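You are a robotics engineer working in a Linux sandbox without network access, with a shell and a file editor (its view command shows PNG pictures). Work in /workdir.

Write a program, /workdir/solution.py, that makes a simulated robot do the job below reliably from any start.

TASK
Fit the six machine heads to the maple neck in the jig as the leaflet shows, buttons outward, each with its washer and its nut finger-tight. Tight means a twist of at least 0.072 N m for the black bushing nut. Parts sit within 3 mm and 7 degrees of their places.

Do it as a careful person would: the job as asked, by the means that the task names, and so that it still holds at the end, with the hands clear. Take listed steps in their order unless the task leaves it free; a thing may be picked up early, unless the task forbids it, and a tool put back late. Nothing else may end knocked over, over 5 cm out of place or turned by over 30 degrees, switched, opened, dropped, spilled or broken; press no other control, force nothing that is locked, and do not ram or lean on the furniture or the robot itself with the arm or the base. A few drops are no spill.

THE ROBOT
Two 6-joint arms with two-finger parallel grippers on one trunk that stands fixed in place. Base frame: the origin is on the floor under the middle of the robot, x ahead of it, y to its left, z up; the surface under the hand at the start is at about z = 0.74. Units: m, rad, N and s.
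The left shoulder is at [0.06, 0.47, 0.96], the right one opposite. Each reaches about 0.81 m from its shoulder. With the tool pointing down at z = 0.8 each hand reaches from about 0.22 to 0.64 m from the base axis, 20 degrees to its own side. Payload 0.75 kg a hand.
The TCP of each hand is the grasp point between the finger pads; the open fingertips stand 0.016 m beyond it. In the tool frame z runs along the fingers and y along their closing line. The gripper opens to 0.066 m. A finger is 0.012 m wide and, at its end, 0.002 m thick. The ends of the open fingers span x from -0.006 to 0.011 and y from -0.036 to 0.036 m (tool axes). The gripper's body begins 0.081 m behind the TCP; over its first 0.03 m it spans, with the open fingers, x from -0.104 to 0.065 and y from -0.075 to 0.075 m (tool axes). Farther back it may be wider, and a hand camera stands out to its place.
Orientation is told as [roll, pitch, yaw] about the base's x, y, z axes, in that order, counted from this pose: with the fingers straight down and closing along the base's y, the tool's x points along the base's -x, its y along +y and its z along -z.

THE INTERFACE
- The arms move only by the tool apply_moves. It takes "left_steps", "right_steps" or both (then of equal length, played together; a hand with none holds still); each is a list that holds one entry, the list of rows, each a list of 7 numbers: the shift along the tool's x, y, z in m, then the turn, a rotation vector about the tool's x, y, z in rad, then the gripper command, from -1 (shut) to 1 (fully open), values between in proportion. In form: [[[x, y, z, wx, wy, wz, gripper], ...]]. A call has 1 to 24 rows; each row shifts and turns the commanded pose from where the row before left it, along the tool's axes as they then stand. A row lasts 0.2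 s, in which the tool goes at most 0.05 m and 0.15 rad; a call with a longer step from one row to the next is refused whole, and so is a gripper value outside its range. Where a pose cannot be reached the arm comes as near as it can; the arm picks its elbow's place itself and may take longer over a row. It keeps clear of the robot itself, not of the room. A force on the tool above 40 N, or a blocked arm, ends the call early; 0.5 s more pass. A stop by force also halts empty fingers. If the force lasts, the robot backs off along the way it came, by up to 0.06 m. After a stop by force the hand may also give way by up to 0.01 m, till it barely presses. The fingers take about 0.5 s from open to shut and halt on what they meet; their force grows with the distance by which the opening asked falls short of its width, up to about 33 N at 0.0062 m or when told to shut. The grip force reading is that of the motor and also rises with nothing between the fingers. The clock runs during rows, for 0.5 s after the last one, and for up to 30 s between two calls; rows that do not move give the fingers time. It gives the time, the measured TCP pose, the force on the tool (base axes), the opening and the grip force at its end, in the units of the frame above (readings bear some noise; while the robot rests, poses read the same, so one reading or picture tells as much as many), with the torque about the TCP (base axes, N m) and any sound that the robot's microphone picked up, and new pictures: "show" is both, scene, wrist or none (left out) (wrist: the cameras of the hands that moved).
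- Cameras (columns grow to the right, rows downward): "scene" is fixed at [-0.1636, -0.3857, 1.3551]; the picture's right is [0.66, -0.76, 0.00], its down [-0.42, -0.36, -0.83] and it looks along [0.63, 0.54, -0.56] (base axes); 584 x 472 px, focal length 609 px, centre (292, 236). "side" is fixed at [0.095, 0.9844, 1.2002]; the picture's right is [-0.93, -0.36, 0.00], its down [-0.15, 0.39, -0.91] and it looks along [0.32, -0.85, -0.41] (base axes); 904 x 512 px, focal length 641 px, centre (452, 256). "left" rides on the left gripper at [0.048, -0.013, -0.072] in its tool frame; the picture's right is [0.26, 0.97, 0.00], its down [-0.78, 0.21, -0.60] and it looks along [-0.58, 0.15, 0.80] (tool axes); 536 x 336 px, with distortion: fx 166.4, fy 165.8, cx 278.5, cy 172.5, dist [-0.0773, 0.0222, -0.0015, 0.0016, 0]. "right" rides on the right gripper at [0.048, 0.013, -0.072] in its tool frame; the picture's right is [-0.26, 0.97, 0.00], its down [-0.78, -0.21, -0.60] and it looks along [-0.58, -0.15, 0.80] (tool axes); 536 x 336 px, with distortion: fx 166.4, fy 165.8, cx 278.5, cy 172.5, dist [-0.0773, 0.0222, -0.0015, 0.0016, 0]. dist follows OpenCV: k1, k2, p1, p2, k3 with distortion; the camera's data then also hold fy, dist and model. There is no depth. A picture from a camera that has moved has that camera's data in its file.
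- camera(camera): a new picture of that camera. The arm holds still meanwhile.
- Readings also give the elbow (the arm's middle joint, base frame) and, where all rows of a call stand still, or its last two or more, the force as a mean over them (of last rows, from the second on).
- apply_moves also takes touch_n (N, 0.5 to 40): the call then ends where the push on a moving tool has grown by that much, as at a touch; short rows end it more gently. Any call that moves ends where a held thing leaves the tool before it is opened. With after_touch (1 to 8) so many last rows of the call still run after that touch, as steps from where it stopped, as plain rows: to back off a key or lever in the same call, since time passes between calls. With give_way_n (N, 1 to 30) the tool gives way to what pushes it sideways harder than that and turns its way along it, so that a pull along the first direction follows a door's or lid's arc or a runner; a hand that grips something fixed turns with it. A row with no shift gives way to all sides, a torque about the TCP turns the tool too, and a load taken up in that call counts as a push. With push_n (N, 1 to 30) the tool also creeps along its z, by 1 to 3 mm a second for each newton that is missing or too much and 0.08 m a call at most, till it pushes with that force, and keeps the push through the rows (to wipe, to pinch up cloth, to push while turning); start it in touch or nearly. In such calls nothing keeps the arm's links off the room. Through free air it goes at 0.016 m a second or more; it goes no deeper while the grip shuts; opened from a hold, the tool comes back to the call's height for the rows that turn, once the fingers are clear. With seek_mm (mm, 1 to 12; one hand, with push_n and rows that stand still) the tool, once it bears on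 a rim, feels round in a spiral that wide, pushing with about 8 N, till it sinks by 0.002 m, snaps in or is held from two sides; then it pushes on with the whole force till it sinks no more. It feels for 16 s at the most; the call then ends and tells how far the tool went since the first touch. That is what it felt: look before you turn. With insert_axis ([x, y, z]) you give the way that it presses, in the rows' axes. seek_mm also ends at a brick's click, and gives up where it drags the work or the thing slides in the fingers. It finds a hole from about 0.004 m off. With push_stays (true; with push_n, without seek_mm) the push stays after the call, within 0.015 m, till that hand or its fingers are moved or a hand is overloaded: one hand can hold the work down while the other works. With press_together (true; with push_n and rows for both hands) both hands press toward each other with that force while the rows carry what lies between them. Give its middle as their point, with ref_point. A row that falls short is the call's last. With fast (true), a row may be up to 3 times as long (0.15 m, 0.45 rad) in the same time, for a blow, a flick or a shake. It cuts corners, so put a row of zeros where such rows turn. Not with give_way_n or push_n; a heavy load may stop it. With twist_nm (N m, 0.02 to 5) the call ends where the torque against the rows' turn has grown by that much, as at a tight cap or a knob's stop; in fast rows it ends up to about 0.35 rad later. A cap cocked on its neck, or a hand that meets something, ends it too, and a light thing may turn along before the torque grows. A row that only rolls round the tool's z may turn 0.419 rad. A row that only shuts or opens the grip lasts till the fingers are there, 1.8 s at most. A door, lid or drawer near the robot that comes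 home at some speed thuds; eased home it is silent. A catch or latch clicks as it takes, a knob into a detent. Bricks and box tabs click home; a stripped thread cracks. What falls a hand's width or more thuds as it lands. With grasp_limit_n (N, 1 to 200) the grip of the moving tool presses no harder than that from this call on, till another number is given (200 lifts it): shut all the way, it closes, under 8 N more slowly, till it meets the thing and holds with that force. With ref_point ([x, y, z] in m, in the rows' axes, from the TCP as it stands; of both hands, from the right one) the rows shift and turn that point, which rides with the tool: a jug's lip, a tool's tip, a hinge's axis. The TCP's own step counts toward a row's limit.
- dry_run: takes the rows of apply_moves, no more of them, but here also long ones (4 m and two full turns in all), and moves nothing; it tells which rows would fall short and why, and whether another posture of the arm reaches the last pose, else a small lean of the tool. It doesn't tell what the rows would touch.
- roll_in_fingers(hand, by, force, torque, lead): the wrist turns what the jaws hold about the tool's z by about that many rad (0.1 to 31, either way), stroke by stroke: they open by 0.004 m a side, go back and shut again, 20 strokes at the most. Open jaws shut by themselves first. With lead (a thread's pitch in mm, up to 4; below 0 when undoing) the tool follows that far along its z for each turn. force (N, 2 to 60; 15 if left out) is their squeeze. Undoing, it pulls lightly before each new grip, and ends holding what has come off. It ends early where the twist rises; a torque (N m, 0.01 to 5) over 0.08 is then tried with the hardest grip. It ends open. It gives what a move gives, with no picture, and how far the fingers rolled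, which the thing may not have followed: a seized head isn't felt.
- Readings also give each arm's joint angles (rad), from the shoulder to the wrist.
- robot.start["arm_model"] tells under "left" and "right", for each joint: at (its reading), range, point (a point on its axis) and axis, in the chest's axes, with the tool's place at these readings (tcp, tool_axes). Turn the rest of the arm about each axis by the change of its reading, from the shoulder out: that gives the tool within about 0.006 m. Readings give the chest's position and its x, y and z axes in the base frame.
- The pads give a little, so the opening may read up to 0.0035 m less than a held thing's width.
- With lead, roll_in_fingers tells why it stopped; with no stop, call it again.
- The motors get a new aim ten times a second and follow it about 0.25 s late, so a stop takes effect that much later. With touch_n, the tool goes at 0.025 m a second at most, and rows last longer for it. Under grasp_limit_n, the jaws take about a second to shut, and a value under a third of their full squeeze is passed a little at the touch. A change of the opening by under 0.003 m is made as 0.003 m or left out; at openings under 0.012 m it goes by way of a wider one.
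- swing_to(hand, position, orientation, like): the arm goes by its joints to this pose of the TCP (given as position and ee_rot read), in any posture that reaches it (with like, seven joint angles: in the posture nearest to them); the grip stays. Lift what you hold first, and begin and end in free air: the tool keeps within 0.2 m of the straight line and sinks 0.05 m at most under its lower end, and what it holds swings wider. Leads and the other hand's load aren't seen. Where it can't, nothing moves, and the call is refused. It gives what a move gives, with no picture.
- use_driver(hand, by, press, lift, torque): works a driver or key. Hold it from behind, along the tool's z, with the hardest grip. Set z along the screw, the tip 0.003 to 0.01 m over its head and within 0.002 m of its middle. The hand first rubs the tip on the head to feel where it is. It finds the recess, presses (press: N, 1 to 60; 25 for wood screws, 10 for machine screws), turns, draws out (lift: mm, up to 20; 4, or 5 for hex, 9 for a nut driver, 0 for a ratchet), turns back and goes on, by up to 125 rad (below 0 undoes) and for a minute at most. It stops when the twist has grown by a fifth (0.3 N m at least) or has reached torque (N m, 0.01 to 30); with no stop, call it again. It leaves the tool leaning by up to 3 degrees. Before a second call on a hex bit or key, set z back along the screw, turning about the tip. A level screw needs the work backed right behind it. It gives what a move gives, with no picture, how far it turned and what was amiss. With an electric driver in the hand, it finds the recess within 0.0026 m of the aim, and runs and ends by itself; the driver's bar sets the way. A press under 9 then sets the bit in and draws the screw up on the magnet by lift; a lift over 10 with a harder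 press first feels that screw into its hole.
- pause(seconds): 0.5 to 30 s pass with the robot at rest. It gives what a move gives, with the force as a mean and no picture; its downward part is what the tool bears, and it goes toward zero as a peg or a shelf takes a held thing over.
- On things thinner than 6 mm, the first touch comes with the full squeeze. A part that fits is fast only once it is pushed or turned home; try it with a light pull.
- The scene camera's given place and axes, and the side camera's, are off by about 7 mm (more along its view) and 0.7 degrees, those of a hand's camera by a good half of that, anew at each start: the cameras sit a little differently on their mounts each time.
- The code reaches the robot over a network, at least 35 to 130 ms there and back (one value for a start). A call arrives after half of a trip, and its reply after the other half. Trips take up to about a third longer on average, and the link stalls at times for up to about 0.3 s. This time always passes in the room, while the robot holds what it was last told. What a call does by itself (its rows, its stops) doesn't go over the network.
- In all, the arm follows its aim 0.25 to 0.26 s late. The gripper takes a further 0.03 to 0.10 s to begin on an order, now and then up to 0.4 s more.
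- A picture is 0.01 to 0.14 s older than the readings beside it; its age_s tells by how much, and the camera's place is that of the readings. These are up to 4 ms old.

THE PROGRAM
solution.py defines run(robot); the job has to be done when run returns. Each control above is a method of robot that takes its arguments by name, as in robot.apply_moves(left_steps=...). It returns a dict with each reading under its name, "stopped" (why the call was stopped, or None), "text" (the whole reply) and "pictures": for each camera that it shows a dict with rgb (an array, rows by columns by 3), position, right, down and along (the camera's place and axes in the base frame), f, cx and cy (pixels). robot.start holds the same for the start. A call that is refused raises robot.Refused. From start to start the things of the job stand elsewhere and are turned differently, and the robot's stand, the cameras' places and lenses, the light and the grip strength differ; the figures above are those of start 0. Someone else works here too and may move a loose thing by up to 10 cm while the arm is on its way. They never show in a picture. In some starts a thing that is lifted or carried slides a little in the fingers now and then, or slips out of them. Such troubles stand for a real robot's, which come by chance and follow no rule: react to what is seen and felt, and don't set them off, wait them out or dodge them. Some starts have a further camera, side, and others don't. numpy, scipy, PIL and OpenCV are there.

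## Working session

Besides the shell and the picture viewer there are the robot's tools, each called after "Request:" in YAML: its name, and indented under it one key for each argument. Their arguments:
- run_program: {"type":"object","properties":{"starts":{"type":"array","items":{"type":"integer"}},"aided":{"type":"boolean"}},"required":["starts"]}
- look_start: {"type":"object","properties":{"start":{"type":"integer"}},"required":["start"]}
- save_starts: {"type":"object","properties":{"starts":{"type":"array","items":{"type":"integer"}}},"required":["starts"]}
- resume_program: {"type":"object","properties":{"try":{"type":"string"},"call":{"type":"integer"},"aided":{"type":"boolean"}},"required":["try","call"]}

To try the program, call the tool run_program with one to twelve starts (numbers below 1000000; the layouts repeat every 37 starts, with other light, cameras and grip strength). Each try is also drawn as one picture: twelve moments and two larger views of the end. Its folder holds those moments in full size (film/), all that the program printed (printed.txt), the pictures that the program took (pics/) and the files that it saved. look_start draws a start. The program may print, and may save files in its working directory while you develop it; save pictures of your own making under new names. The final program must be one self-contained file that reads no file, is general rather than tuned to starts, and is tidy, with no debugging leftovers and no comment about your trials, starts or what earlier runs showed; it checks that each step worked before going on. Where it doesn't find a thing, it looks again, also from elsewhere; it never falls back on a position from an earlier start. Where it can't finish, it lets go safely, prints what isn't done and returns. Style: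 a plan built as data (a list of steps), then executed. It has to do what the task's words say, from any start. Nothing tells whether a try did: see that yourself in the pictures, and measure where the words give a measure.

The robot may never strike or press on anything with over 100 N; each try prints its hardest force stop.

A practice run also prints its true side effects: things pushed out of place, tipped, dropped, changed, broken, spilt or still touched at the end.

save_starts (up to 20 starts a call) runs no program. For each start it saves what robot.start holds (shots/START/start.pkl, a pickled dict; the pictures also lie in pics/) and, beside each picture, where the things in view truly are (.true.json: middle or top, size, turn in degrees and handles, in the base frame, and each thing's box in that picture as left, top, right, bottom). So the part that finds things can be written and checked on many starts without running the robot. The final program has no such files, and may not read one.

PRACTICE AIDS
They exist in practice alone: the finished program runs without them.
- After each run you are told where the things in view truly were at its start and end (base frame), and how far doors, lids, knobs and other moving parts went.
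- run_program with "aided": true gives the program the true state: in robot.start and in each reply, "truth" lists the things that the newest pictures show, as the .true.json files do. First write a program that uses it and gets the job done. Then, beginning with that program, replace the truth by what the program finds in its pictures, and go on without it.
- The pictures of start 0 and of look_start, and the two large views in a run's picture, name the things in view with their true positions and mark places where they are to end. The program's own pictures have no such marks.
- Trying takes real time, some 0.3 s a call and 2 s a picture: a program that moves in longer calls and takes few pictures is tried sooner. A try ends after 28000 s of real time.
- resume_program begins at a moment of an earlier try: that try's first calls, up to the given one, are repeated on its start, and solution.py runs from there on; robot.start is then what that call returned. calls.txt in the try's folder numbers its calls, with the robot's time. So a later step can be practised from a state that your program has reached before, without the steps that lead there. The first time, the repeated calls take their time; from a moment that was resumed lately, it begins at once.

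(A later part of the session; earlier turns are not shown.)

```bash
cd /workdir; cat src/g_job.py
```

```text
# ------------------------------------------------------------------------------------ finding and carrying

SEATS = [frame(pocket - np.sign(pocket[0]) * np.array([2 * MM, 0, 0]) + POCKET_FLOOR * UP, rot_z(0.0 if pocket[0] > 0 else np.pi))
         for pocket in POCKETS]
POSTS = [seat[:3, 3] * [1, 1, 0] for seat in SEATS]
NECK_HOME = frame(REST_TOP * UP)
MISSEATED = [frame(4 * MM * UP, rot_z(yaw)) for yaw in np.arange(-20, 21, 5) * DEG] + [
    frame(2 * MM * UP + 1.5 * MM * along(way), rot(-lean * along(way + np.pi / 2))) for way in np.arange(8) * np.pi / 4 for lean in (0.15, 0.25)]
SURVEY = [(-0.13, 0.6), (-0.13, 0.44), (0.05, 0.4), (-0.13, 0.28), (0.05, 0.18), (-0.13, 0.12), (-0.13, -0.02), (-0.13, -0.14), (0.06, -0.12)]
BENCH_X, BENCH_Y = np.arange(-0.25, 0.17, 1.25 * MM), np.arange(-0.23, 0.69, 1.25 * MM)
SPOTS = [np.array([x, y, 0.0]) for x in (-0.13, -0.115, -0.1) for y in np.arange(-0.15, 0.4, 0.015)]
RELAY_PRICE, KERB_X = 3.0, -0.1
TURNING_HEIGHT, NUT_OPENING, TIGHTENING_GRIP, LEAD = 42.5 * MM, 23 * MM, 27, MM / (2 * np.pi)
START_STEPS, STROKE_STEPS = (2, 4, 8, 12), (2, 4, 6, 8, 16, 24)


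def blocks_of(part):
    return [apply(part.pose, piece.corners) for piece in part.kind.pieces if not piece.hole]


def footprint(kind, pose):
    return np.vstack(blocks_of(Part(kind, pose))) * [1, 1, 0]


def apart(a, b):
    return np.hypot(*(a - b)[:2])


def finger_blocks(view):
    return [apply(view.tips, finger_corners(view.width, side, 0.04)) for side in (-1, 1)]


def lowest_tip(arm):
    return min(apply(arm.pose, finger_corners(arm.width, side)[:4])[:, 2].min() for side in (-1, 1))


def hand_heading(pose):
    return heading_of(np.cross(pose[:3, 1], UP))


def tilt_index(pose):
    return np.abs(TILTS - np.arccos(min(1.0, -pose[2, 2]))).argmin()


class Job(Cell):
    """What is known of the parts, and the steps that fit them."""

    def __init__(self, robot):
        super().__init__(robot)
        self.loose, self.fitted, self.neck = [], {}, None
        self.hand = None            # the arm that holds a small part, the part and its pose in the fingers
        self.trail = []             # the way that the hand has come with the neck
        self.misses = []            # the places and headings of grips that failed
        self.doubts = 0             # above zero while the heads in the plate need another look

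    def ground(self, *without, more=()):
        trunk = apply(self.arms[0].base, slab(-0.1, 0.175, -0.7, 0.7, 0.84))
        parts = [part for part in [*self.loose, *self.fitted.values(), self.neck, *more] if part and part not in without]
        return Ground(FIXTURES + [trunk] + [block for part in parts for block in blocks_of(part)])

    def lacking(self, kind):
        return len(POSTS) - sum(part.kind is kind for part in [*self.loose, *self.fitted.values()])

    def loose_in(self, views, ys, keen=True):
        seen = find_parts(views, BENCH_X, ys, self.ground(*self.loose, *self.fitted.values()), keen)
        return [part for part in seen if all(apart(part.place, done.place) > 0.012 for done in self.fitted.values())]

    def note(self, parts):
        """Keep the best sightings, and no more of a kind than there can be."""
        self.loose = []
        for part in distinct(parts):
            self.loose += [part] * (self.lacking(part.kind) > 0)

    def survey(self, kinds=(HEAD, WASHER, NUT)):
        """Look over the bench, and again from elsewhere while parts of these kinds are lacking."""
        views, self.views, self.loose = self.views, [], []
        for shift, swing in ((0.0, 0.0), (0.07, 0.6), (-0.04, -0.6)):
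            views += [self.look_at([x, y + shift, 0], swing=swing) for x, y in SURVEY]
            if self.neck is None:
                self.find_neck(views)
            self.note(self.loose_in(views, BENCH_Y, keen=swing != 0) + self.loose)
            log('survey', [self.lacking(kind) for kind in (HEAD, WASHER, NUT)], [(p.kind.name[-4:], mm(p.place), round(p.quality, 2), 'leans' * int(p.leans)) for p in self.loose if p.quality < 0.9 or p.leans or p.floor])
            dump_views(views)
            if all(self.lacking(kind) <= 0 for kind in kinds):
                return

    def look_round(self, place):
        """Look again at the bench round `place`, and take what is seen there for what was known."""
        views = [self.look_at(np.clip(place * [1, 1, 0] + [0, y, 0], [-0.13, -0.14, 0], [0.06, 0.6, 0])) for y in (-0.06, 0.06)]
        seen = self.loose_in(views, BENCH_Y[np.abs(BENCH_Y - place[1]) < 0.2])
        self.note(seen + [part for part in self.loose if apart(part.place, place) > 0.05 and not any(covers(other, part.place) for other in seen)])
        log('looked round', mm(place), [self.lacking(kind) for kind in (HEAD, WASHER, NUT)], [(p.kind.name[-4:], mm(p.place), round(p.quality, 2), 'leans' * int(p.leans)) for p in seen if apart(p.place, place) < 0.12])

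    def free_spots(self, kind, ground, count=6):
        """Clear places on the bench that both hands reach well."""
        room = np.vstack([prism(ring(radius), 0) for radius in (0, 8, 15, 22 if kind is HEAD else 18)])
        spots = sorted(SPOTS, key=lambda spot: max(np.linalg.norm(spot - arm.root) for arm in self.arms) + 0.05 * min(ground.crowding(spot + room), 99))
        chosen = []
        for spot in spots:
            if all(np.linalg.norm(spot - other) > 0.028 for other in chosen):
                chosen.append(spot)
        return chosen[:count]

    def ways_to_take(self, parts):
        """The costs of all grips, by arm and part; those that have failed before cost more."""
        taking = {(arm, part): taking_costs(arm, part, ground) for part in parts for ground in [self.ground(part)] for arm in self.arms}
        for ((_, part), costs), (place, heading) in itertools.product(taking.items(), self.misses):
            costs += (apart(part.place, place) < 0.012) * (1.0 + 2.0 * (np.abs(wrap(HEADINGS - heading)) < 25 * DEG))
        return taking

    def relays(self, kind, taking, target=None, leaving=None):
        """Carries to free spots, with the cost of getting the part from there to `target` counted in."""
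        ground = self.ground()
        for spot in self.free_spots(kind, ground):
            there = {arm: grip_costs(arm, kind, spot, ground) for arm in self.arms}
            for yaw in HEADINGS[::2] if kind is HEAD else [0.0]:
                laid = Part(kind, frame(spot, rot_z(yaw)))
                onward = cheapest([best_carry(arm, laid, there[arm], target, leaving[arm]) for arm in self.arms]).cost if leaving else 0.0
                first = cheapest([best_carry(arm, part, costs, laid.pose, there[arm]) for (arm, part), costs in taking.items()])
                yield first._replace(cost=first.cost + onward + RELAY_PRICE + ground.crowding(footprint(kind, laid.pose)))

    def plan_carry(self, kind, target, leaving):
        """The best way to get a loose part to `target`; it may first lead to a spot where the part is handed over or turned."""
        if not any(part.kind is kind for part in self.loose):
            self.survey([kind])
        parts = [part for part in self.loose if part.kind is kind]
        taking = self.ways_to_take([part for part in parts if part.floor > RAIL_TOP + 2 * MM] or parts)
        options = [Carry(np.inf, *[None] * 6)]
        options += [best_carry(arm, part, costs, target, leaving[arm]) for (arm, part), costs in taking.items()
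                    if not part.leans and not (kind is HEAD and part.floor > 0)]
        if taking and cheapest(options).cost > RELAY_PRICE + min(costs.min() for costs in leaving.values()) + 1.0:
            options += self.relays(kind, taking, target, leaving)
        carry = cheapest(options)
        if carry.cost == np.inf:
            self.loose = [part for part in self.loose if part.kind is not kind]
            raise Setback(f"no {kind.name} is found within reach")
        return carry

    def fetch(self, kind, target, leaving):
        """Pick up a part that is to go to the pose `target`; gives the axes that the part is to have there."""
        for _ in range(4):
            carry = self.plan_carry(kind, target, leaving)
            goal = self.pick_up(carry)
            if np.array_equal(carry.target, target[:3, 3]):
                return goal[:3, :3]
            self.lay_down(goal)
        raise Setback(f"the {kind.name} does not come within reach")

    def make_room(self):
        """Move parts that the filled jig would shut in to free spots."""
        heads, neck = [Part(HEAD, seat) for seat in SEATS], Part(NECK, NECK_HOME)
        for part in [part for part in self.loose if part.place[0] > KERB_X]:
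            later = self.ground(part, more=heads) if part.kind is HEAD else self.ground(part, self.neck, more=heads + [neck])
            if min(taking_costs(arm, part, later).min() for arm in self.arms) > 2.0:
                carry = cheapest(self.relays(part.kind, self.ways_to_take([part])))
                if carry.cost < np.inf:
                    self.lay_down(self.pick_up(carry))

    def relocate(self, part, view, radius=7 * MM):
        model = HEAD_ON_PLATE if part.kind is HEAD and part.floor > 0 else part.kind
        score, pose = seek(view, Part(model, part.pose), radius, (-0.1, 0.0, 0.1) if model.period else (0.0,))
        found = fit_part([view], Part(model, pose), ON_BENCH * [1, 1, 0.2, 1, 1, 1])
        log('  hover', mm(found.place - part.place), round(score, 2), round(found.quality, 2), tru(view.arm, part.kind.name, part.place))
        if found.quality < 0.5:
            self.misses.append((part.place.copy(), hand_heading(view.tips)))
            self.look_round(part.place)
            raise Setback(f"the {part.kind.name} is not where it was")
        part.pose, part.quality = found.pose, found.quality

    def touch_down(self, arm, goal, start=-1.5 * MM, look=False):
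        """Lower the fingertips toward `goal`, from `start` above it, until they come no lower."""
        arm.move(shifted(goal, start * UP), stride=0.002, free=False)
        push = 3 * MM
        for _ in range(20):
            before = arm.pose[2, 3] - goal[2, 3]
            arm.move(shifted(goal, (before - push) * UP), stride=0.002, free=False, rest=1, look=look)
            log('  touch', mm(arm.pose[:3, 3] - goal[:3, 3]), np.round(arm.efforts(), 1))
            if arm.pose[2, 3] - goal[2, 3] > before - 0.4 * MM:
                if before < 2.5 * MM or push > 5 * MM:
                    return
                push = 6 * MM
            elif before < -5 * MM:
                return

    def pick_up(self, carry):
        """Grip and lift the part; gives the pose that it is to have at the carry's target."""
        arm, part, yaw = carry.arm, carry.part, carry.part.yaw
        kind, grip = part.kind, GRIPS[part.kind.name]
        log('carry', kind.name, round(carry.cost, 1), arm.side, round(carry.tilt / DEG), round(carry.heading / DEG), round(wrap(carry.turn) / DEG), mm(part.place), mm(carry.target))
        if not part.leans and kind is not HEAD:
            part.pose = frame(foothold(part), rot_z(yaw))

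        def goal():
            heading = carry.heading + (wrap(part.yaw - yaw) if kind is HEAD else wrap(part.yaw - carry.heading, kind.period) if kind is NUT else 0)
            return grip_pose(kind, apply(part.pose, grip.lowest * UP) - grip.lowest * UP if kind is HEAD else foothold(part), heading, carry.tilt)

        arm.opening = grip.opening
        above = self.snap(arm, shifted(goal(), (HOVER + 8 * MM * (kind is HEAD)) * UP))
        self.relocate(part, above)
        for height in (HOVER - 8 * MM, 10 * MM, 4 * MM):
            arm.move(shifted(goal(), height * UP), stride=0.005)
        if kind is HEAD:
            arm.move(goal(), stride=0.002, free=False)
        else:
            self.stand_astride(arm, part, goal, above)
        width = arm.grip(0.0, force=grip.force)
        log('  gripped', mm(width), mm((inverse(arm.pose) @ part.pose)[:3, 3]))
        if abs(width - grip.width) > 2 * MM:
            arm.grip(grip.opening)
            self.misses.append((part.place.copy(), carry.heading))
            self.look_round(part.place)
            raise Setback(f"the fingers missed the {kind.name}")
        held = inverse(arm.pose) @ (frame(part.place * [1, 1, 0] + part.floor * UP, rot_z(part.yaw)) if kind is not HEAD else part.pose)
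        self.loose.remove(part)
        self.hand = (arm, part, frame(held[:3, 3] * [1, 0, 1], held[:3, :3]))
        if kind is HEAD and part.floor == 0:
            arm.move(shifted(arm.pose, 15 * MM * UP), stride=0.005, rest=3, look=True)
            if not self.inspect(arm.seen()):
                raise Setback("the machine head does not sit well in the fingers")
        return frame(carry.target, rot_z(carry.turn + (yaw if kind is HEAD else part.yaw + wrap(carry.heading - hand_heading(arm.pose)))))

    def stand_astride(self, arm, part, goal, above):
        """Set the fingertips down on both sides of a flat part; `goal` gives their pose for the part as it is last seen."""
        for attempt in range(3):
            if attempt:
                arm.move(shifted(goal(), 5 * MM * UP), stride=0.003)
            arm.settle(shifted(goal(), 4 * MM * UP), across=1.0 * MM, height=2.5 * MM, turn=2 * DEG, tries=3)
            self.touch_down(arm, goal(), look=True)
            sight, rise = unit(part.place - above.pose[:3, 3]), np.clip(lowest_tip(arm) - part.floor, -3 * MM, 3 * MM)
            found = fit_part([arm.seen()], Part(part.kind, shifted(part.pose, sight * rise / sight[2])), ON_BENCH * [0.15, 0.15, 0.2, 1, 1, 0.2], spans=(2, 1.5, 1))
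            log('  near', mm(found.place - part.place), round(found.quality, 2))
            if found.quality > 0.6:
                part.pose, part.floor = found.pose, part.floor + rise
            miss = (inverse(goal()) @ arm.pose)[:3, 3]
            if abs(miss[0]) < 1.6 * MM * -goal()[2, 2] and abs(miss[1]) < 2.5 * MM and arm.pose[2, 3] < goal()[2, 3] + 1.5 * MM:
                return

    def check_grip(self):
        arm, part, _ = self.hand
        if arm.width < GRIPS[part.kind.name].width - 3.6 * MM:
            raise Setback(f"the {part.kind.name} slipped out of the fingers")

    def inspect(self, view):
        """Tells whether the view shows the held part well; if so, takes its pose in the fingers from there."""
        self.check_grip()
        arm, part, held = self.hand
        spread = np.r_[1.5 * MM, 0.1 * MM, 0.5 * MM, 0.02, 0.2 if part.kind is WASHER else 0.03, 0.03]
        slides = [(0, 0), (-3, 0), (3, 0), (-6, 0), (6, 0)] + [(x, z) for z in (2, 4) for x in (0, -3, 3) if part.kind is not WASHER]
        best = Part(part.kind, view.tips @ held)
        for x, z in slides:
            seen = fit_part([view], Part(part.kind, view.tips @ shifted(held, [x * MM, 0, z * MM])), spread, axes=view.tips[:3, :3], hidden_by=finger_blocks(view))
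            best = seen if seen.quality > best.quality + 0.1 else best
            if best.quality > 0.75:
                break
        log('  in hand', mm((inverse(view.tips) @ best.pose - held)[:3, 3]), np.round(rotvec(view.tips[:3, :3].T @ best.pose[:3, :3] @ held[:3, :3].T) / DEG), round(best.quality, 2), mm(arm.width), mm(best.place), tru(arm, part.kind.name, best.place))
        if best.quality > 0.62:
            seen = inverse(view.tips) @ best.pose
            self.hand = (arm, part, frame(seen[:3, 3], held[:3, :3]) if part.kind is WASHER else seen)
        return best.quality > 0.62

    def holding_at(self, pose, rise=0.0):
        """The fingertips' pose that has the held part `rise` above `pose`."""
        return shifted(pose @ inverse(self.hand[2]), rise * UP)

    def carried(self):
        return self.hand[0].pose @ self.hand[2]

    def headroom(self, goal):
        """The least height at which the held part goes to the fingertip pose `goal`. Flat parts go low, as they roll if they fall far."""
        (arm, part, _), ground = self.hand, self.ground()
        for height in (0.032, 0.05, 0.078) if part.kind is not HEAD else ():
            way = arm.arc(arm.joints_for(self.within_reach(arm, shifted(goal, (height - goal[2, 3]) * UP))), height)
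            way = np.linspace([arm.q, *way[:-1]], way, 4).reshape(-1, 6)
            poses = [shifted(pose, (max(height, pose[2, 3]) - 0.014 - pose[2, 3]) * UP) for pose in map(arm.pose_at, way)]
            if not any(ground.crowding(apply(pose, hand_points(0.02))) for pose in poses):
                return height
        return TRAVEL_HEIGHT

    def bring(self, pose):
        """Carry the held part to `pose`; gives a view of it there."""
        goal = self.holding_at(pose)
        view = self.snap(self.hand[0], goal, height=self.headroom(goal))
        self.check_grip()
        return view

    def let_go(self, pose):
        self.check_grip()
        (arm, part, _), self.hand = self.hand, None
        arm.grip(GRIPS[part.kind.name].opening)
        return Part(part.kind, pose, 1.0)

    def lay_down(self, pose):
        """Set the held part on the bench; where it may hang lower than known, the hand feels its way down."""
        arm, part, _ = self.hand
        sure = self.inspect(self.bring(shifted(pose, (0.032 if part.kind is HEAD else 0.02) * UP))) or part.kind is not HEAD
        if sure:
            arm.move(self.holding_at(pose, 5 * MM), stride=0.005)
        self.touch_down(arm, self.holding_at(pose), -1.5 * MM if sure else 0.024)
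        self.loose.append(self.let_go(frame(self.carried()[:3, 3] * [1, 1, 0], rot_z(heading_of(self.carried()[:, 0])))))
        self.rise(arm, 0.075)
        if not sure:
            self.look_round(pose[:3, 3])

    def put_aside(self):
        """Lay the held part on a free spot."""
        (arm, part, held), ground, options = self.hand, self.ground(), []
        for spot in self.free_spots(part.kind, ground):
            for cost, heading in zip(grip_costs(arm, part.kind, spot, ground)[tilt_index(inverse(held))], HEADINGS):
                pose = frame(spot, rot_z(heading - hand_heading(inverse(held))))
                options.append((cost + min(ground.crowding(footprint(part.kind, pose)), 20), pose))
        self.lay_down(cheapest(options)[1])

    def recover(self):
        """After a setback: put down what is held, and look for what has fallen."""
        if self.trail:
            self.take_neck_back()
        if self.hand and self.hand[0].width > 3 * MM:
            self.put_aside()
        if self.hand:
            (arm, part, _), self.hand = self.hand, None
            place = arm.pose[:3, 3]
            log('LOST', part.kind.name, mm(place), tru(arm, part.kind.name, place))
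            self.doubts += part.kind is HEAD
            arm.grip(GRIPS[part.kind.name].opening)
            self.look_round(place)

    def stand_clear(self):
        for arm in sorted(self.arms, key=lambda arm: -arm.pose[2, 3]):
            arm.grip(max(arm.opening, NUT_OPENING))
            self.park(arm)

    # Machine heads.

    def sight_seat(self, seat, view):
        """See that the held head has not slid; gives the seat where the arm's readings have it."""
        arm, _, held = self.hand
        seat = shifted(seat, apply(inverse(view.register()), seat[:3, 3]) - seat[:3, 3])
        seen = fit_part([view], Part(HEAD_ON_PLATE, view.tips @ held), np.r_[[0.4 * MM] * 3, [0.01] * 3], (2, 1.5, 1), hidden_by=finger_blocks(view))
        log('  at seat', mm(seat[:3, 3]), round(seen.quality, 2), mm((inverse(view.tips) @ seen.pose - held)[:3, 3]), mm(arm.width), tru(arm, 'head', seen.place))
        if seen.quality < 0.25:
            raise Setback("the machine head has slid in the fingers")
        return seat

    def lower_head(self, seat):
        """Work the held head into its pocket, down to the floor."""
        def sunk():
            log('   ', mm(untwist(inverse(seat) @ self.carried()) * [1, 1, 1, .0573, .0573, .0573]), np.round(arm.efforts(), 1), tru(arm, 'head', seat[:3, 3]))
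            return self.carried()[2, 3] < seat[2, 3] + 1.3 * MM

        arm = self.hand[0]
        for radius, turn in ((2.0 * MM, 0.0), (2.0 * MM, 1.5 * DEG), (3.0 * MM, -1.5 * DEG)):
            aim = seat @ frame(axes=rot_z(turn))
            arm.move(self.holding_at(aim, 7.5 * MM), stride=0.004)
            arm.settle(self.holding_at(aim, 6.5 * MM), across=0.4 * MM, height=1.5 * MM, turn=0.7 * DEG)
            sunk()
            arm.move(self.holding_at(aim, -0.5 * MM), stride=0.0015, free=False)
            if sunk():
                return
            drift = np.clip((self.carried() - aim)[:3, 3] * [1, 1, 0], -2.5 * MM, 2.5 * MM)
            arm.stir(self.holding_at(aim, -0.5 * MM), aim[:3, 3], spiral(radius) - drift)
            sunk()
            arm.move(self.holding_at(aim, -1.5 * MM), stride=0.002, free=False)
            if sunk():
                return
        raise Setback("the machine head does not go into its pocket")

    def check_heads(self):
        """Look at the plate with both hands; a head that is not down in its pocket counts as loose again."""
        swing = 0.5 * ((self.doubts % 3) - 1)
        views = [self.look_at(PLATE_TOP * UP, 0.17, swing, arm) for arm in sorted(self.arms, key=lambda arm: arm in self.parked)]
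        for view in views:
            view.register()

        def shows(model, seat):
            others = [block for head in self.fitted.values() if head.pose is not seat for block in blocks_of(head)]
            quality = fit_part(views, Part(model, seat), np.r_[0.4 * MM, 0.4 * MM, 0.1 * MM, 0.003, 0.003, 0.02], (2, 1.5, 1), hidden_by=others).quality
            log('  shows', model.name, mm(seat[:2, 3]), round(quality, 2), tru(views[-1].arm, 'head', seat[:3, 3] * [1.7, 1, 3])) if quality < 0.85 else 0
            return quality > 0.63

        amiss = [key for key, head in self.fitted.items() if not shows(HEAD_IN_POCKET, head.pose)]
        for key in amiss:
            seat = self.fitted[key].pose
            head = best_of([(views, Part(HEAD_ON_PLATE, seat @ way)) for way in MISSEATED], np.r_[2 * MM, 2 * MM, MM, 0.04, 0.04, 0.1], 6 * MM)
            log('  amiss', key, mm(untwist(inverse(seat) @ head.pose)), round(head.quality, 2))
            if head.quality > SURE and (head.place[2] > POCKET_FLOOR + MM or head.pose[2, 2] < np.cos(4 * DEG)):
                del self.fitted[key]
                self.loose.append(Part(HEAD, head.pose, head.quality, head.place[2]))
            elif shows(EMPTY_POCKET, seat):
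                del self.fitted[key]
                self.look_round(seat[:3, 3])
        self.doubts = (self.doubts + 1) * bool(amiss)
        if amiss:
            raise Setback("a machine head does not sit in its pocket")

    def seat_head(self, rank):
        """The pockets are filled from the farthest to the nearest, so that no hand has to reach over a post."""
        index = sorted(range(len(SEATS)), key=lambda k: -np.linalg.norm(POSTS[k] - self.nearer(POSTS[k]).root))[rank]
        if (HEAD.name, index) not in self.fitted:
            seat, ground = SEATS[index], self.ground(*[part for part in self.loose if part.floor > RAIL_TOP + 2 * MM])
            self.fetch(HEAD, seat, {arm: grip_costs(arm, HEAD, seat[:3, 3], ground) for arm in self.arms})
            self.lower_head(self.sight_seat(seat, self.bring(shifted(seat, 0.032 * UP))))
            self.fitted[HEAD.name, index], self.doubts = self.let_go(seat), 1
        if self.doubts:
            self.check_heads()
```

```bash
cd /workdir; cat src/h_neck.py src/i_posts.py src/j_run.py
```

```text
    # The neck is too heavy for an outstretched arm, so one end of it always stays propped.

    def find_neck(self, views):
        """Tells whether the views show the neck: on the bench, with its heel on the rest, or on the machine heads."""
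        score, pose = spot_neck(views, np.arange(-0.07, 0.33, 2 * MM), np.arange(-0.4, 0.4, 2 * MM))
        tip, prop = apply(pose, [[0, NECK_TIP, 0], [0, (REST_FRONT - pose[1, 3]) / pose[1, 1], 0]])
        guesses = [lying(tip, prop + REST_TOP * (abs(prop[0]) < 0.045) * UP, NECK_TIP)] * (score > 0.5) + [NECK_HOME] * (len(self.fitted) >= len(POSTS))
        for guess in guesses:
            neck = fit_neck(views, guess, np.r_[5 * MM, 5 * MM, 2 * MM, 0.005, 0.01, 0.05])
            log('neck', round(score, 2), mm(untwist(neck.pose)), round(neck.quality, 2))
            if neck.quality > 0.65:
                self.neck = neck
                return True
        return False

    def neck_is_down(self):
        return self.neck is not None and np.linalg.norm(self.neck.place - NECK_HOME[:3, 3]) < 4 * MM

    def look_for_neck(self):
        places = [apply(self.neck.pose, [-0.02, 0.03, 0])] * bool(self.neck) + [np.array([0.1, y, 0]) for y in (0.05, -0.08, 0.18)]
        if not any(self.find_neck([self.look_at(place, 0.22, arm=self.arms[0] if place[1] > 0 else None)]) for place in places):
            raise Setback("the neck is not in sight")

    def grasp_neck(self, arm, hold):
        arm.opening = FULL_OPENING
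        view = self.snap(arm, shifted(self.neck.pose @ hold, 0.045 * UP))
        seen = fit_part([view], self.neck, np.r_[5 * MM, 5 * MM, 2 * MM, 0.002, 0.002, 0.01], (8, 6, 4, 3, 2), axes=self.neck.pose[:3, :3], trace=neck_outlines)
        log('hover', mm(untwist(inverse(self.neck.pose @ frame(hold[:3, 3])) @ seen.pose @ frame(hold[:3, 3]))), round(seen.quality, 2))
        if seen.quality < 0.5:
            raise Setback("the neck is not where it was")
        self.neck.pose = shifted(self.neck.pose, (seen.pose @ hold - self.neck.pose @ hold)[:3, 3] * [1, 1, 0.5])
        goal = self.neck.pose @ hold
        for height in (25 * MM, 8 * MM):
            arm.move(shifted(goal, height * UP), stride=0.005)
        arm.move(goal, stride=0.002, free=False)
        width = arm.grip(0.0, force=200)
        log('gripped', mm(width), mm(arm.pose[:3, 3] - goal[:3, 3]))
        if not 0.036 < width < 0.06:
            self.release_neck(arm)
            raise Setback("the fingers missed the neck")

    def carry_neck(self, arm, hold, pose, prop, stride=0.008, free=True):
        self.trail.append((arm.pose, arm.load))
        arm.load = borne(hold[1, 3], prop)
        stopped = arm.move(pose @ hold, stride=stride, free=free)
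        log('  carried', mm(arm.pose[:3, 3] - (pose @ hold)[:3, 3]), mm(rotvec(arm.pose[:3, :3] @ (pose @ hold)[:3, :3].T)), np.round(arm.efforts(), 1), round(np.linalg.norm(arm.reply['left_ft_force'])), mm(arm.width), stopped)
        if stopped or np.linalg.norm((arm.pose - pose @ hold)[:3, 3]) > 0.014 or arm.width < 0.036:
            raise Setback("the neck did not follow")

    def take_neck_back(self):
        arm, self.doubts = self.arms[0], 1
        for pose, load in self.trail[::-1]:
            if arm.width > 0.036:
                arm.move(pose, stride=0.008)
                arm.load = load
        self.release_neck(arm)

    def release_neck(self, arm):
        arm.load, self.trail = 0.0, []
        arm.move(arm.pose)
        arm.grip(FULL_OPENING)
        self.rise(arm, 0.1)

    def heel_rests(self):
        self.look_for_neck()
        return abs(apply(self.neck.pose, [0, REST_BACK - self.neck.place[1], 0])[0]) < 0.025

    def rest_heel(self):
        arm = self.arms[0]
        if not self.neck_is_down() and not self.heel_rests():
            hold = best_hold(arm, self.ground(self.neck), (0.44, 0.48, 0.52), np.arange(0, 41, 8), heel_course(self.neck.pose))
            self.grasp_neck(arm, hold)
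            for pose, prop, _ in heel_course(self.neck.pose)[1:]:
                self.carry_neck(arm, hold, pose, prop)
            self.neck.pose = pose
            self.release_neck(arm)
            if not self.heel_rests():
                raise Setback("the heel is not on the rest")

    def watch_headstock(self, eye, guess):
        view = eye.look()
        spread = np.r_[8 * MM, 8 * MM, 8 * MM, 0.01, 0.03, 0.03]
        best = Part(NECK, guess)
        for x, y in itertools.product((0, -4 * MM, 4 * MM, -9 * MM, 9 * MM), repeat=2):
            seen = fit_part([view], Part(NECK, shifted(guess, [x, y, 0])), spread, (5, 4, 3, 2, 1.5), trace=functools.partial(neck_outlines, reach=0.15))
            best = max(best, seen, key=lambda part: part.quality)
            if best.quality > 0.75:
                break
        log('  seen', mm(untwist(best.pose)), 'expected', mm(best.place - guess[:3, 3]), round(best.quality, 2), tru(eye, 'neck', best.place))
        if best.quality < 0.45:
            raise Setback("the headstock is not in sight")
        return best.pose

    def lower_neck(self):
        """Lift the headstock over the posts and thread it down, while the other hand's camera watches."""
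        arm, eye = self.arms
        if self.neck_is_down():
            return
        hold = best_hold(arm, self.ground(self.neck), (0.17, 0.2, 0.23), np.arange(20, 41, 5), headstock_course(self.neck.pose))
        self.grasp_neck(arm, hold)
        self.trail.append((arm.pose, 0.0))
        hold = inverse(self.neck.pose) @ arm.pose
        eye.opening = 4 * MM
        self.travel(eye, self.vantage(eye, np.array([0.01, 0.0, 0.075]), 0.18, -0.5, aside=0.15), height=0.15, yields=False)
        for pose, prop, _ in headstock_course(self.neck.pose)[1:]:
            self.carry_neck(arm, hold, pose, prop)
            if abs(pose[0, 3]) < 0.01:
                seen = self.watch_headstock(eye, arm.pose @ inverse(hold))
                hold = inverse(seen) @ arm.pose
        for height in (0.07, 0.066, 0.066, 0.056, 0.05, 0.04, 0.03, 0.021):
            pose = lying([0, 0, height], [apply(seen, [0, REST_BACK, 0])[0], REST_BACK, REST_TOP])
            self.carry_neck(arm, hold, pose, REST_BACK, stride=0.003, free=height > POST_TOP)
            if height > POST_TOP:
                arm.settle(pose @ hold, across=0.6 * MM, turn=0.5 * DEG, tries=4)
            for radius in (1.5 * MM, 2.5 * MM, None):
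                seen = self.watch_headstock(eye, arm.pose @ inverse(hold))
                hold = inverse(seen) @ arm.pose
                if height > POST_TOP or seen[2, 3] < max(height, REST_TOP) + 4.5 * MM:
                    break
                if radius is None:
                    raise Setback("the posts do not enter the holes")
                log('  shake', height)
                arm.move(*[shifted(pose @ hold, radius * along(t) - 2 * MM * UP) for t in np.linspace(0, 4 * np.pi, 20)], pose @ hold, free=False)
        self.neck = Part(NECK, NECK_HOME)
        self.release_neck(arm)

    def align_neck(self):
        """See that the neck lies down on the heads, and nudge its heel to the middle of the rest."""
        arm = self.arms[0]
        for _ in range(4):
            views = [self.look_at([0, y, WASHER_SEAT], 0.19) for y in (0.0, 0.22, 0.45)]
            neck = fit_neck(views, NECK_HOME, np.r_[4 * MM, 4 * MM, 3 * MM, 0.005, 0.01, 0.03])
            middle = apply(neck.pose, [0, 0.24, 0])
            log('aligned?', mm(untwist(neck.pose)), mm(middle), round(neck.quality, 2), tru(views[-1].arm, 'neck', middle))
            self.neck, straight = neck if neck.quality > 0.6 else None, lying(neck.place, [0, REST_BACK, REST_TOP])
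            if not self.neck_is_down():
                raise Setback("the neck does not lie on the machine heads")
            if abs(middle[0]) < 1.5 * MM:
                self.neck = Part(NECK, NECK_HOME)
                return
            hold = best_hold(arm, self.ground(neck), (0.4, 0.44, 0.48), np.arange(0, 41, 8), [(neck.pose, 0.0, False), (straight, 0.0, False)])
            self.grasp_neck(arm, hold)
            goal = shifted(arm.pose, ((straight - neck.pose) @ hold)[:3, 3] * [1, 0, 0])
            arm.move(goal, stride=0.002)
            arm.settle(goal, across=1.0 * MM, height=3 * MM, turn=2 * DEG, tries=5)
            self.release_neck(arm)
        raise Setback("the heel does not stay in the middle of the rest")

    # Washers and nuts.

    def post_costs(self, kind, index, height):
        """For each arm, the cost of each tilt and heading of the hand with a part `height` up the post."""
        ground = self.ground(*[self.fitted.get((each.name, index)) for each in (HEAD, WASHER, NUT)])
        return {arm: grip_costs(arm, kind, POSTS[index] + height * UP, ground) for arm in self.arms}

    def slip_over(self, pose):
        """Pass the held ring over the post at `pose` and centre it there, clear above the threaded sleeve."""
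        arm = self.hand[0]
        if self.carried()[0, 3] < -0.06:
            kerb = self.holding_at(shifted(pose, [KERB_X - pose[0, 3], 0, 0.03]))
            self.travel(arm, kerb, height=self.headroom(kerb))
        self.inspect(self.bring(shifted(pose, (POST_TOP + 17 * MM) * UP)))
        for _ in range(3):
            arm.move(self.holding_at(pose, POST_TOP + 6 * MM), stride=0.004)
            arm.settle(self.holding_at(pose, POST_TOP + 5 * MM), across=0.8 * MM, height=2.5 * MM, turn=1.5 * DEG, tries=6)
            arm.move(self.holding_at(pose, ROUND_POST + MM), stride=0.003, free=False)
            log('  over', mm((self.carried() - pose)[:3, 3]), np.round(arm.efforts(), 1))
            arm.settle(self.holding_at(pose, ROUND_POST), across=0.45 * MM, turn=1.0 * DEG, tries=6)
            log('  centred', mm((self.carried() - pose)[:3, 3]), np.round(arm.efforts(), 1), mm(arm.width))
            self.check_grip()
            if self.carried()[2, 3] < POST_TOP - 2 * MM:
                return
            arm.move(self.holding_at(pose, POST_TOP + 16 * MM), stride=0.004)
            self.inspect(arm.look())
        raise Setback("the post does not go through the hole")

    def seen_on_post(self, view, kind, index, height, doubt=0.3 * MM):
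        """The part as the view shows it about `height` up the post."""
        shaft = [prism(ring(4.5), height / MM + kind.height / MM, 47.5) + POSTS[index], prism(ring(3.0), 47.5, 59) + POSTS[index]]
        spread = np.r_[0.7 * MM, 0.7 * MM, doubt, 0.02, 0.02, 0.3]
        tries = [fit_part([view], Part(kind, frame(POSTS[index] + height * UP, rot_z(yaw))), spread, (2, 1.5, 1), hidden_by=shaft * (kind is WASHER))
                 for yaw in ((0.0, 0.35, 0.7) if kind is NUT else (0.0,))]
        part = max(tries, key=lambda part: part.quality)
        log('  on post', kind.name, mm(part.place - POSTS[index]), round(part.yaw / DEG), round(part.quality, 2), tru(view.arm, kind.name, part.place))
        return part

    def press_washer(self, index):
        """Work a washer that hangs on the sleeve's shoulder down with the half-shut fingers; gives the arm and how low they came."""
        costs = self.post_costs(NUT, index, NUT_SEAT + MM)
        arm = min(self.arms, key=lambda arm: costs[arm].min())
        i, j = np.unravel_index(costs[arm].argmin(), costs[arm].shape)
        pose = grip_pose(NUT, POSTS[index], HEADINGS[j], TILTS[i])
        arm.opening = 12.5 * MM
        self.travel(arm, shifted(pose, (POST_TOP + 5 * MM) * UP), height=0.07)
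        arm.move(shifted(pose, ROUND_POST * UP), stride=0.003)
        arm.settle(shifted(pose, ROUND_POST * UP), across=0.6 * MM, height=2.5 * MM, turn=2 * DEG, tries=6)
        arm.move(shifted(pose, (NUT_SEAT + 3 * MM) * UP), stride=0.002, free=False)
        arm.move(*[shifted(pose, 1.5 * MM * along(t) + (NUT_SEAT + MM) * UP) for t in np.linspace(0, 4 * np.pi, 16)], shifted(pose, NUT_SEAT * UP), free=False)
        height = (arm.pose - pose)[2, 3]
        log('  pressed', mm((arm.pose - pose)[:3, 3]), np.round(arm.efforts(), 1))
        arm.move(shifted(pose, ROUND_POST * UP), stride=0.003, free=False)
        arm.opening = GRIPS[WASHER.name].opening
        return arm, height

    def fit_washer(self, index):
        seat, arm, height = frame(POSTS[index] + WASHER_SEAT * UP), None, np.inf
        if (WASHER.name, index) not in self.fitted:
            axes = self.fetch(WASHER, seat, self.post_costs(WASHER, index, THREAD_START))
            arm = self.hand[0]
            self.slip_over(frame(POSTS[index], axes))
            self.fitted[WASHER.name, index] = self.let_go(seat)
        for _ in range(3):
            if arm:
                self.rise(arm, 0.075)
                if self.seen_on_post(arm.look(), WASHER, index, WASHER_SEAT).quality > (0.7 if height > NUT_SEAT + 2 * MM else 0.5):
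                    return
            arm, height = self.press_washer(index)
        if self.seen_on_post(self.look_at(seat[:3, 3], 0.13), WASHER, index, WASHER_SEAT).quality < 0.5:
            del self.fitted[WASHER.name, index]
            raise Setback("the washer does not lie on the headstock")

    def start_nut(self, index):
        """Set a nut on the sleeve and turn it until a light pull shows that the thread has it."""
        if (NUT.name, index) in self.fitted:
            return
        poses = self.post_costs(NUT, index, THREAD_START - 2 * MM)
        strokes = {arm: np.array([stroke_costs(costs, steps) + 6 / steps for steps in START_STEPS]) for arm, costs in poses.items()}
        axes = self.fetch(NUT, frame(POSTS[index] + NUT_SEAT * UP), {arm: costs.min(0) for arm, costs in strokes.items()})
        arm, first = self.hand[0], frame(POSTS[index], axes)
        hand = self.holding_at(first)
        stroke = START_STEPS[strokes[arm][:, tilt_index(hand), np.abs(wrap(HEADINGS - hand_heading(hand))).argmin()].argmin()] * HEADINGS[1]
        way = [first @ frame(axes=rot_z(-turn)) for turn in np.linspace(0, stroke, 2 + int(stroke / 0.08))]
        self.slip_over(first)
        arm.grip(0.0, force=200)
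        where = lambda: (mm((self.carried() - first)[:3, 3]), np.round(arm.efforts(), 1), mm(arm.width))
        for radius in np.array([0, 1.2, 2.0, 1.2]) * MM:
            arm.move(self.holding_at(first, THREAD_START - 2.5 * MM), stride=0.002, free=False)
            if radius:
                arm.move(*[self.holding_at(shifted(first, radius * (1 - t / 16) * along(t)), THREAD_START - 2.5 * MM) for t in np.linspace(0, 4 * np.pi, 16)], free=False)
            log('  down', *where())
            arm.move(*[self.holding_at(pose, THREAD_START - 2.5 * MM) for pose in way], free=False)
            log('  turned', round(stroke / DEG), *where())
            low = arm.pose[2, 3]
            arm.move(self.holding_at(way[-1], THREAD_START + 4.5 * MM), stride=0.002, free=False)
            log('  pulled', *where())
            if arm.pose[2, 3] - low < 2.8 * MM and self.carried()[2, 3] < THREAD_START + 3 * MM:
                arm.move(self.holding_at(way[-1], THREAD_START), stride=0.002, free=False)
                self.fitted[NUT.name, index] = self.let_go(shifted(way[-1], (THREAD_START - stroke * LEAD) * UP))
                return
            arm.move(*[self.holding_at(pose, THREAD_START + 5 * MM) for pose in way[::-1]])
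            arm.settle(self.holding_at(first, THREAD_START + 5 * MM), across=0.45 * MM, tries=5)
        raise Setback("the thread does not take the nut")

    def tighten_nut(self, index):
        """Turn the nut down stroke by stroke, until the fingers begin to ride over its corners."""
        post, nut, step = POSTS[index] + TURNING_HEIGHT * UP, self.fitted[NUT.name, index], HEADINGS[1]
        price, arm, steps, i, j = cheapest([(costs.min(), arm, steps, *np.unravel_index(costs.argmin(), costs.shape))
                                            for arm, poses in self.post_costs(NUT, index, TURNING_HEIGHT).items()
                                            for steps in STROKE_STEPS for costs in [stroke_costs(poses, steps) + 16 / steps]])
        log('strokes', round(price, 1), arm.side, steps * 7.5, round(TILTS[i] / DEG), round(HEADINGS[j] / DEG))
        if price == np.inf:
            raise Setback("the nut is out of reach")

        def at(turn):
            return grip_pose(NUT, post, HEADINGS[j] - turn, TILTS[i])

        def sweep(start, end):
            return [at(turn) for turn in np.linspace(start, end, 2 + int(abs(end - start) / 0.099))[1:]]

        arm.opening = NUT_OPENING
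        self.travel(arm, shifted(at(0.0), 0.025 * UP), height=0.068)
        arm.move(at(0.0), stride=0.004)
        here, tight = 0.0, False
        for _ in range(int(8 * 2 * np.pi / (steps * step))):
            start = (HEADINGS[j] - nut.yaw + step) % NUT.period - step
            start = max(0.0, start) if start < (steps - 2) * step else 0.0
            arm.move(*sweep(here, start), free=False)
            miss = mm((arm.pose - at(start))[:3, 3])
            arm.settle(at(start), across=1.5 * MM, height=1.5 * MM, turn=2 * DEG, tries=4)
            miss2 = mm((arm.pose - at(start))[:3, 3])
            widths, here = [arm.grip(0.0, force=TIGHTENING_GRIP)], start
            free_run = start + (nut.place[2] - NUT_SEAT - 0.45 * MM) / LEAD
            ends = np.linspace(start, steps * step, 1 + max(1, round(steps - start / step)))[1:]
            for end in ends[(ends > free_run) | (ends == ends[-1])]:
                arm.move(*sweep(here, end), free=False)
                widths, here = widths + [arm.width], end
                if widths[-1] > min(widths) + 0.55 * MM:
                    tight = 12 * MM < min(widths) < 13.7 * MM
                    break
            log(f'  {(THREAD_START - nut.place[2]) * 1000:.2f}', round(start / DEG), round(here / DEG), miss, miss2, mm((arm.pose - at(here))[:3, 3]), mm(widths)[:1], mm(widths)[1:][-4:], arm.reply[arm.side + '_torque'][2], arm.reply['stopped'] or '')
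            arm.grip(NUT_OPENING)
            nut.pose = nut.pose @ frame((start - here) * LEAD * UP, rot_z(start - here))
            if tight:
                break
        self.rise(arm, 0.075)
        view = arm.look()
        low, high = (self.seen_on_post(view, NUT, index, height, 1.5 * MM) for height in (NUT_SEAT, NUT_SEAT + 4.5 * MM))
        seen = max(low, high, key=lambda part: part.quality)
        if not tight or seen.quality > 0.6 and seen.place[2] > NUT_SEAT + 2 * MM:
            nut.pose = seen.pose if seen.quality > 0.6 else nut.pose
            raise Setback("the nut is not tight on its washer")


# ------------------------------------------------------------------------------------------------ the plan

Step = namedtuple("Step", "stage what action arguments", defaults=((),))
PLACES = range(len(POSTS))
PLAN = [Step("jig", "find the jig", Job.find_jig),
        Step("jig", "calibrate the arms on the jig", Job.calibrate),
        Step("parts", "find the parts", Job.survey),
        Step("room", "make room round the jig", Job.make_room),
        *[Step("neck", f"seat machine head {k + 1}", Job.seat_head, (k,)) for k in PLACES],
        Step("neck", "lay the heel on its rest", Job.rest_heel),
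        Step("neck", "lower the neck over the posts", Job.lower_neck),
        Step("neck", "align the neck", Job.align_neck),
        *[Step(f"washer {k + 1}", f"fit washer {k + 1}", Job.fit_washer, (k,)) for k in PLACES],
        *[Step(f"nut {k + 1}", f"{verb} nut {k + 1}", action, (k,))
          for k in PLACES for verb, action in (("start", Job.start_nut), ("tighten", Job.tighten_nut))]]
ATTEMPTS = 8


def attempt(job, what, action, *arguments):
    """Tells whether the action went through."""
    try:
        action(job, *arguments)
    except (Setback, job.robot.Refused) as trouble:
        print(f"{what}: {trouble}")
        return False
    return True


def carry_out(job, plan):
    """Go through the plan; after a setback, take it up again where that step's stage begins. Gives the steps left undone."""
    at, setbacks = 0, Counter()
    while at < len(plan):
        step = plan[at]
        if attempt(job, step.what, step.action, *step.arguments):
            at += 1
            continue
        setbacks[step.what] += 1
        if not any(attempt(job, "recover", Job.recover) for _ in range(3)) or setbacks[step.what] == ATTEMPTS:
            break
        at = [each.stage for each in plan].index(step.stage)
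    return plan[at:]


def run(robot):
    job = Job(robot)
    undone = carry_out(job, PLAN)
    attempt(job, "stand clear", Job.stand_clear)
    print("Not done: " + ", ".join(step.what for step in undone) if undone else "All six machine heads are fitted.")
```

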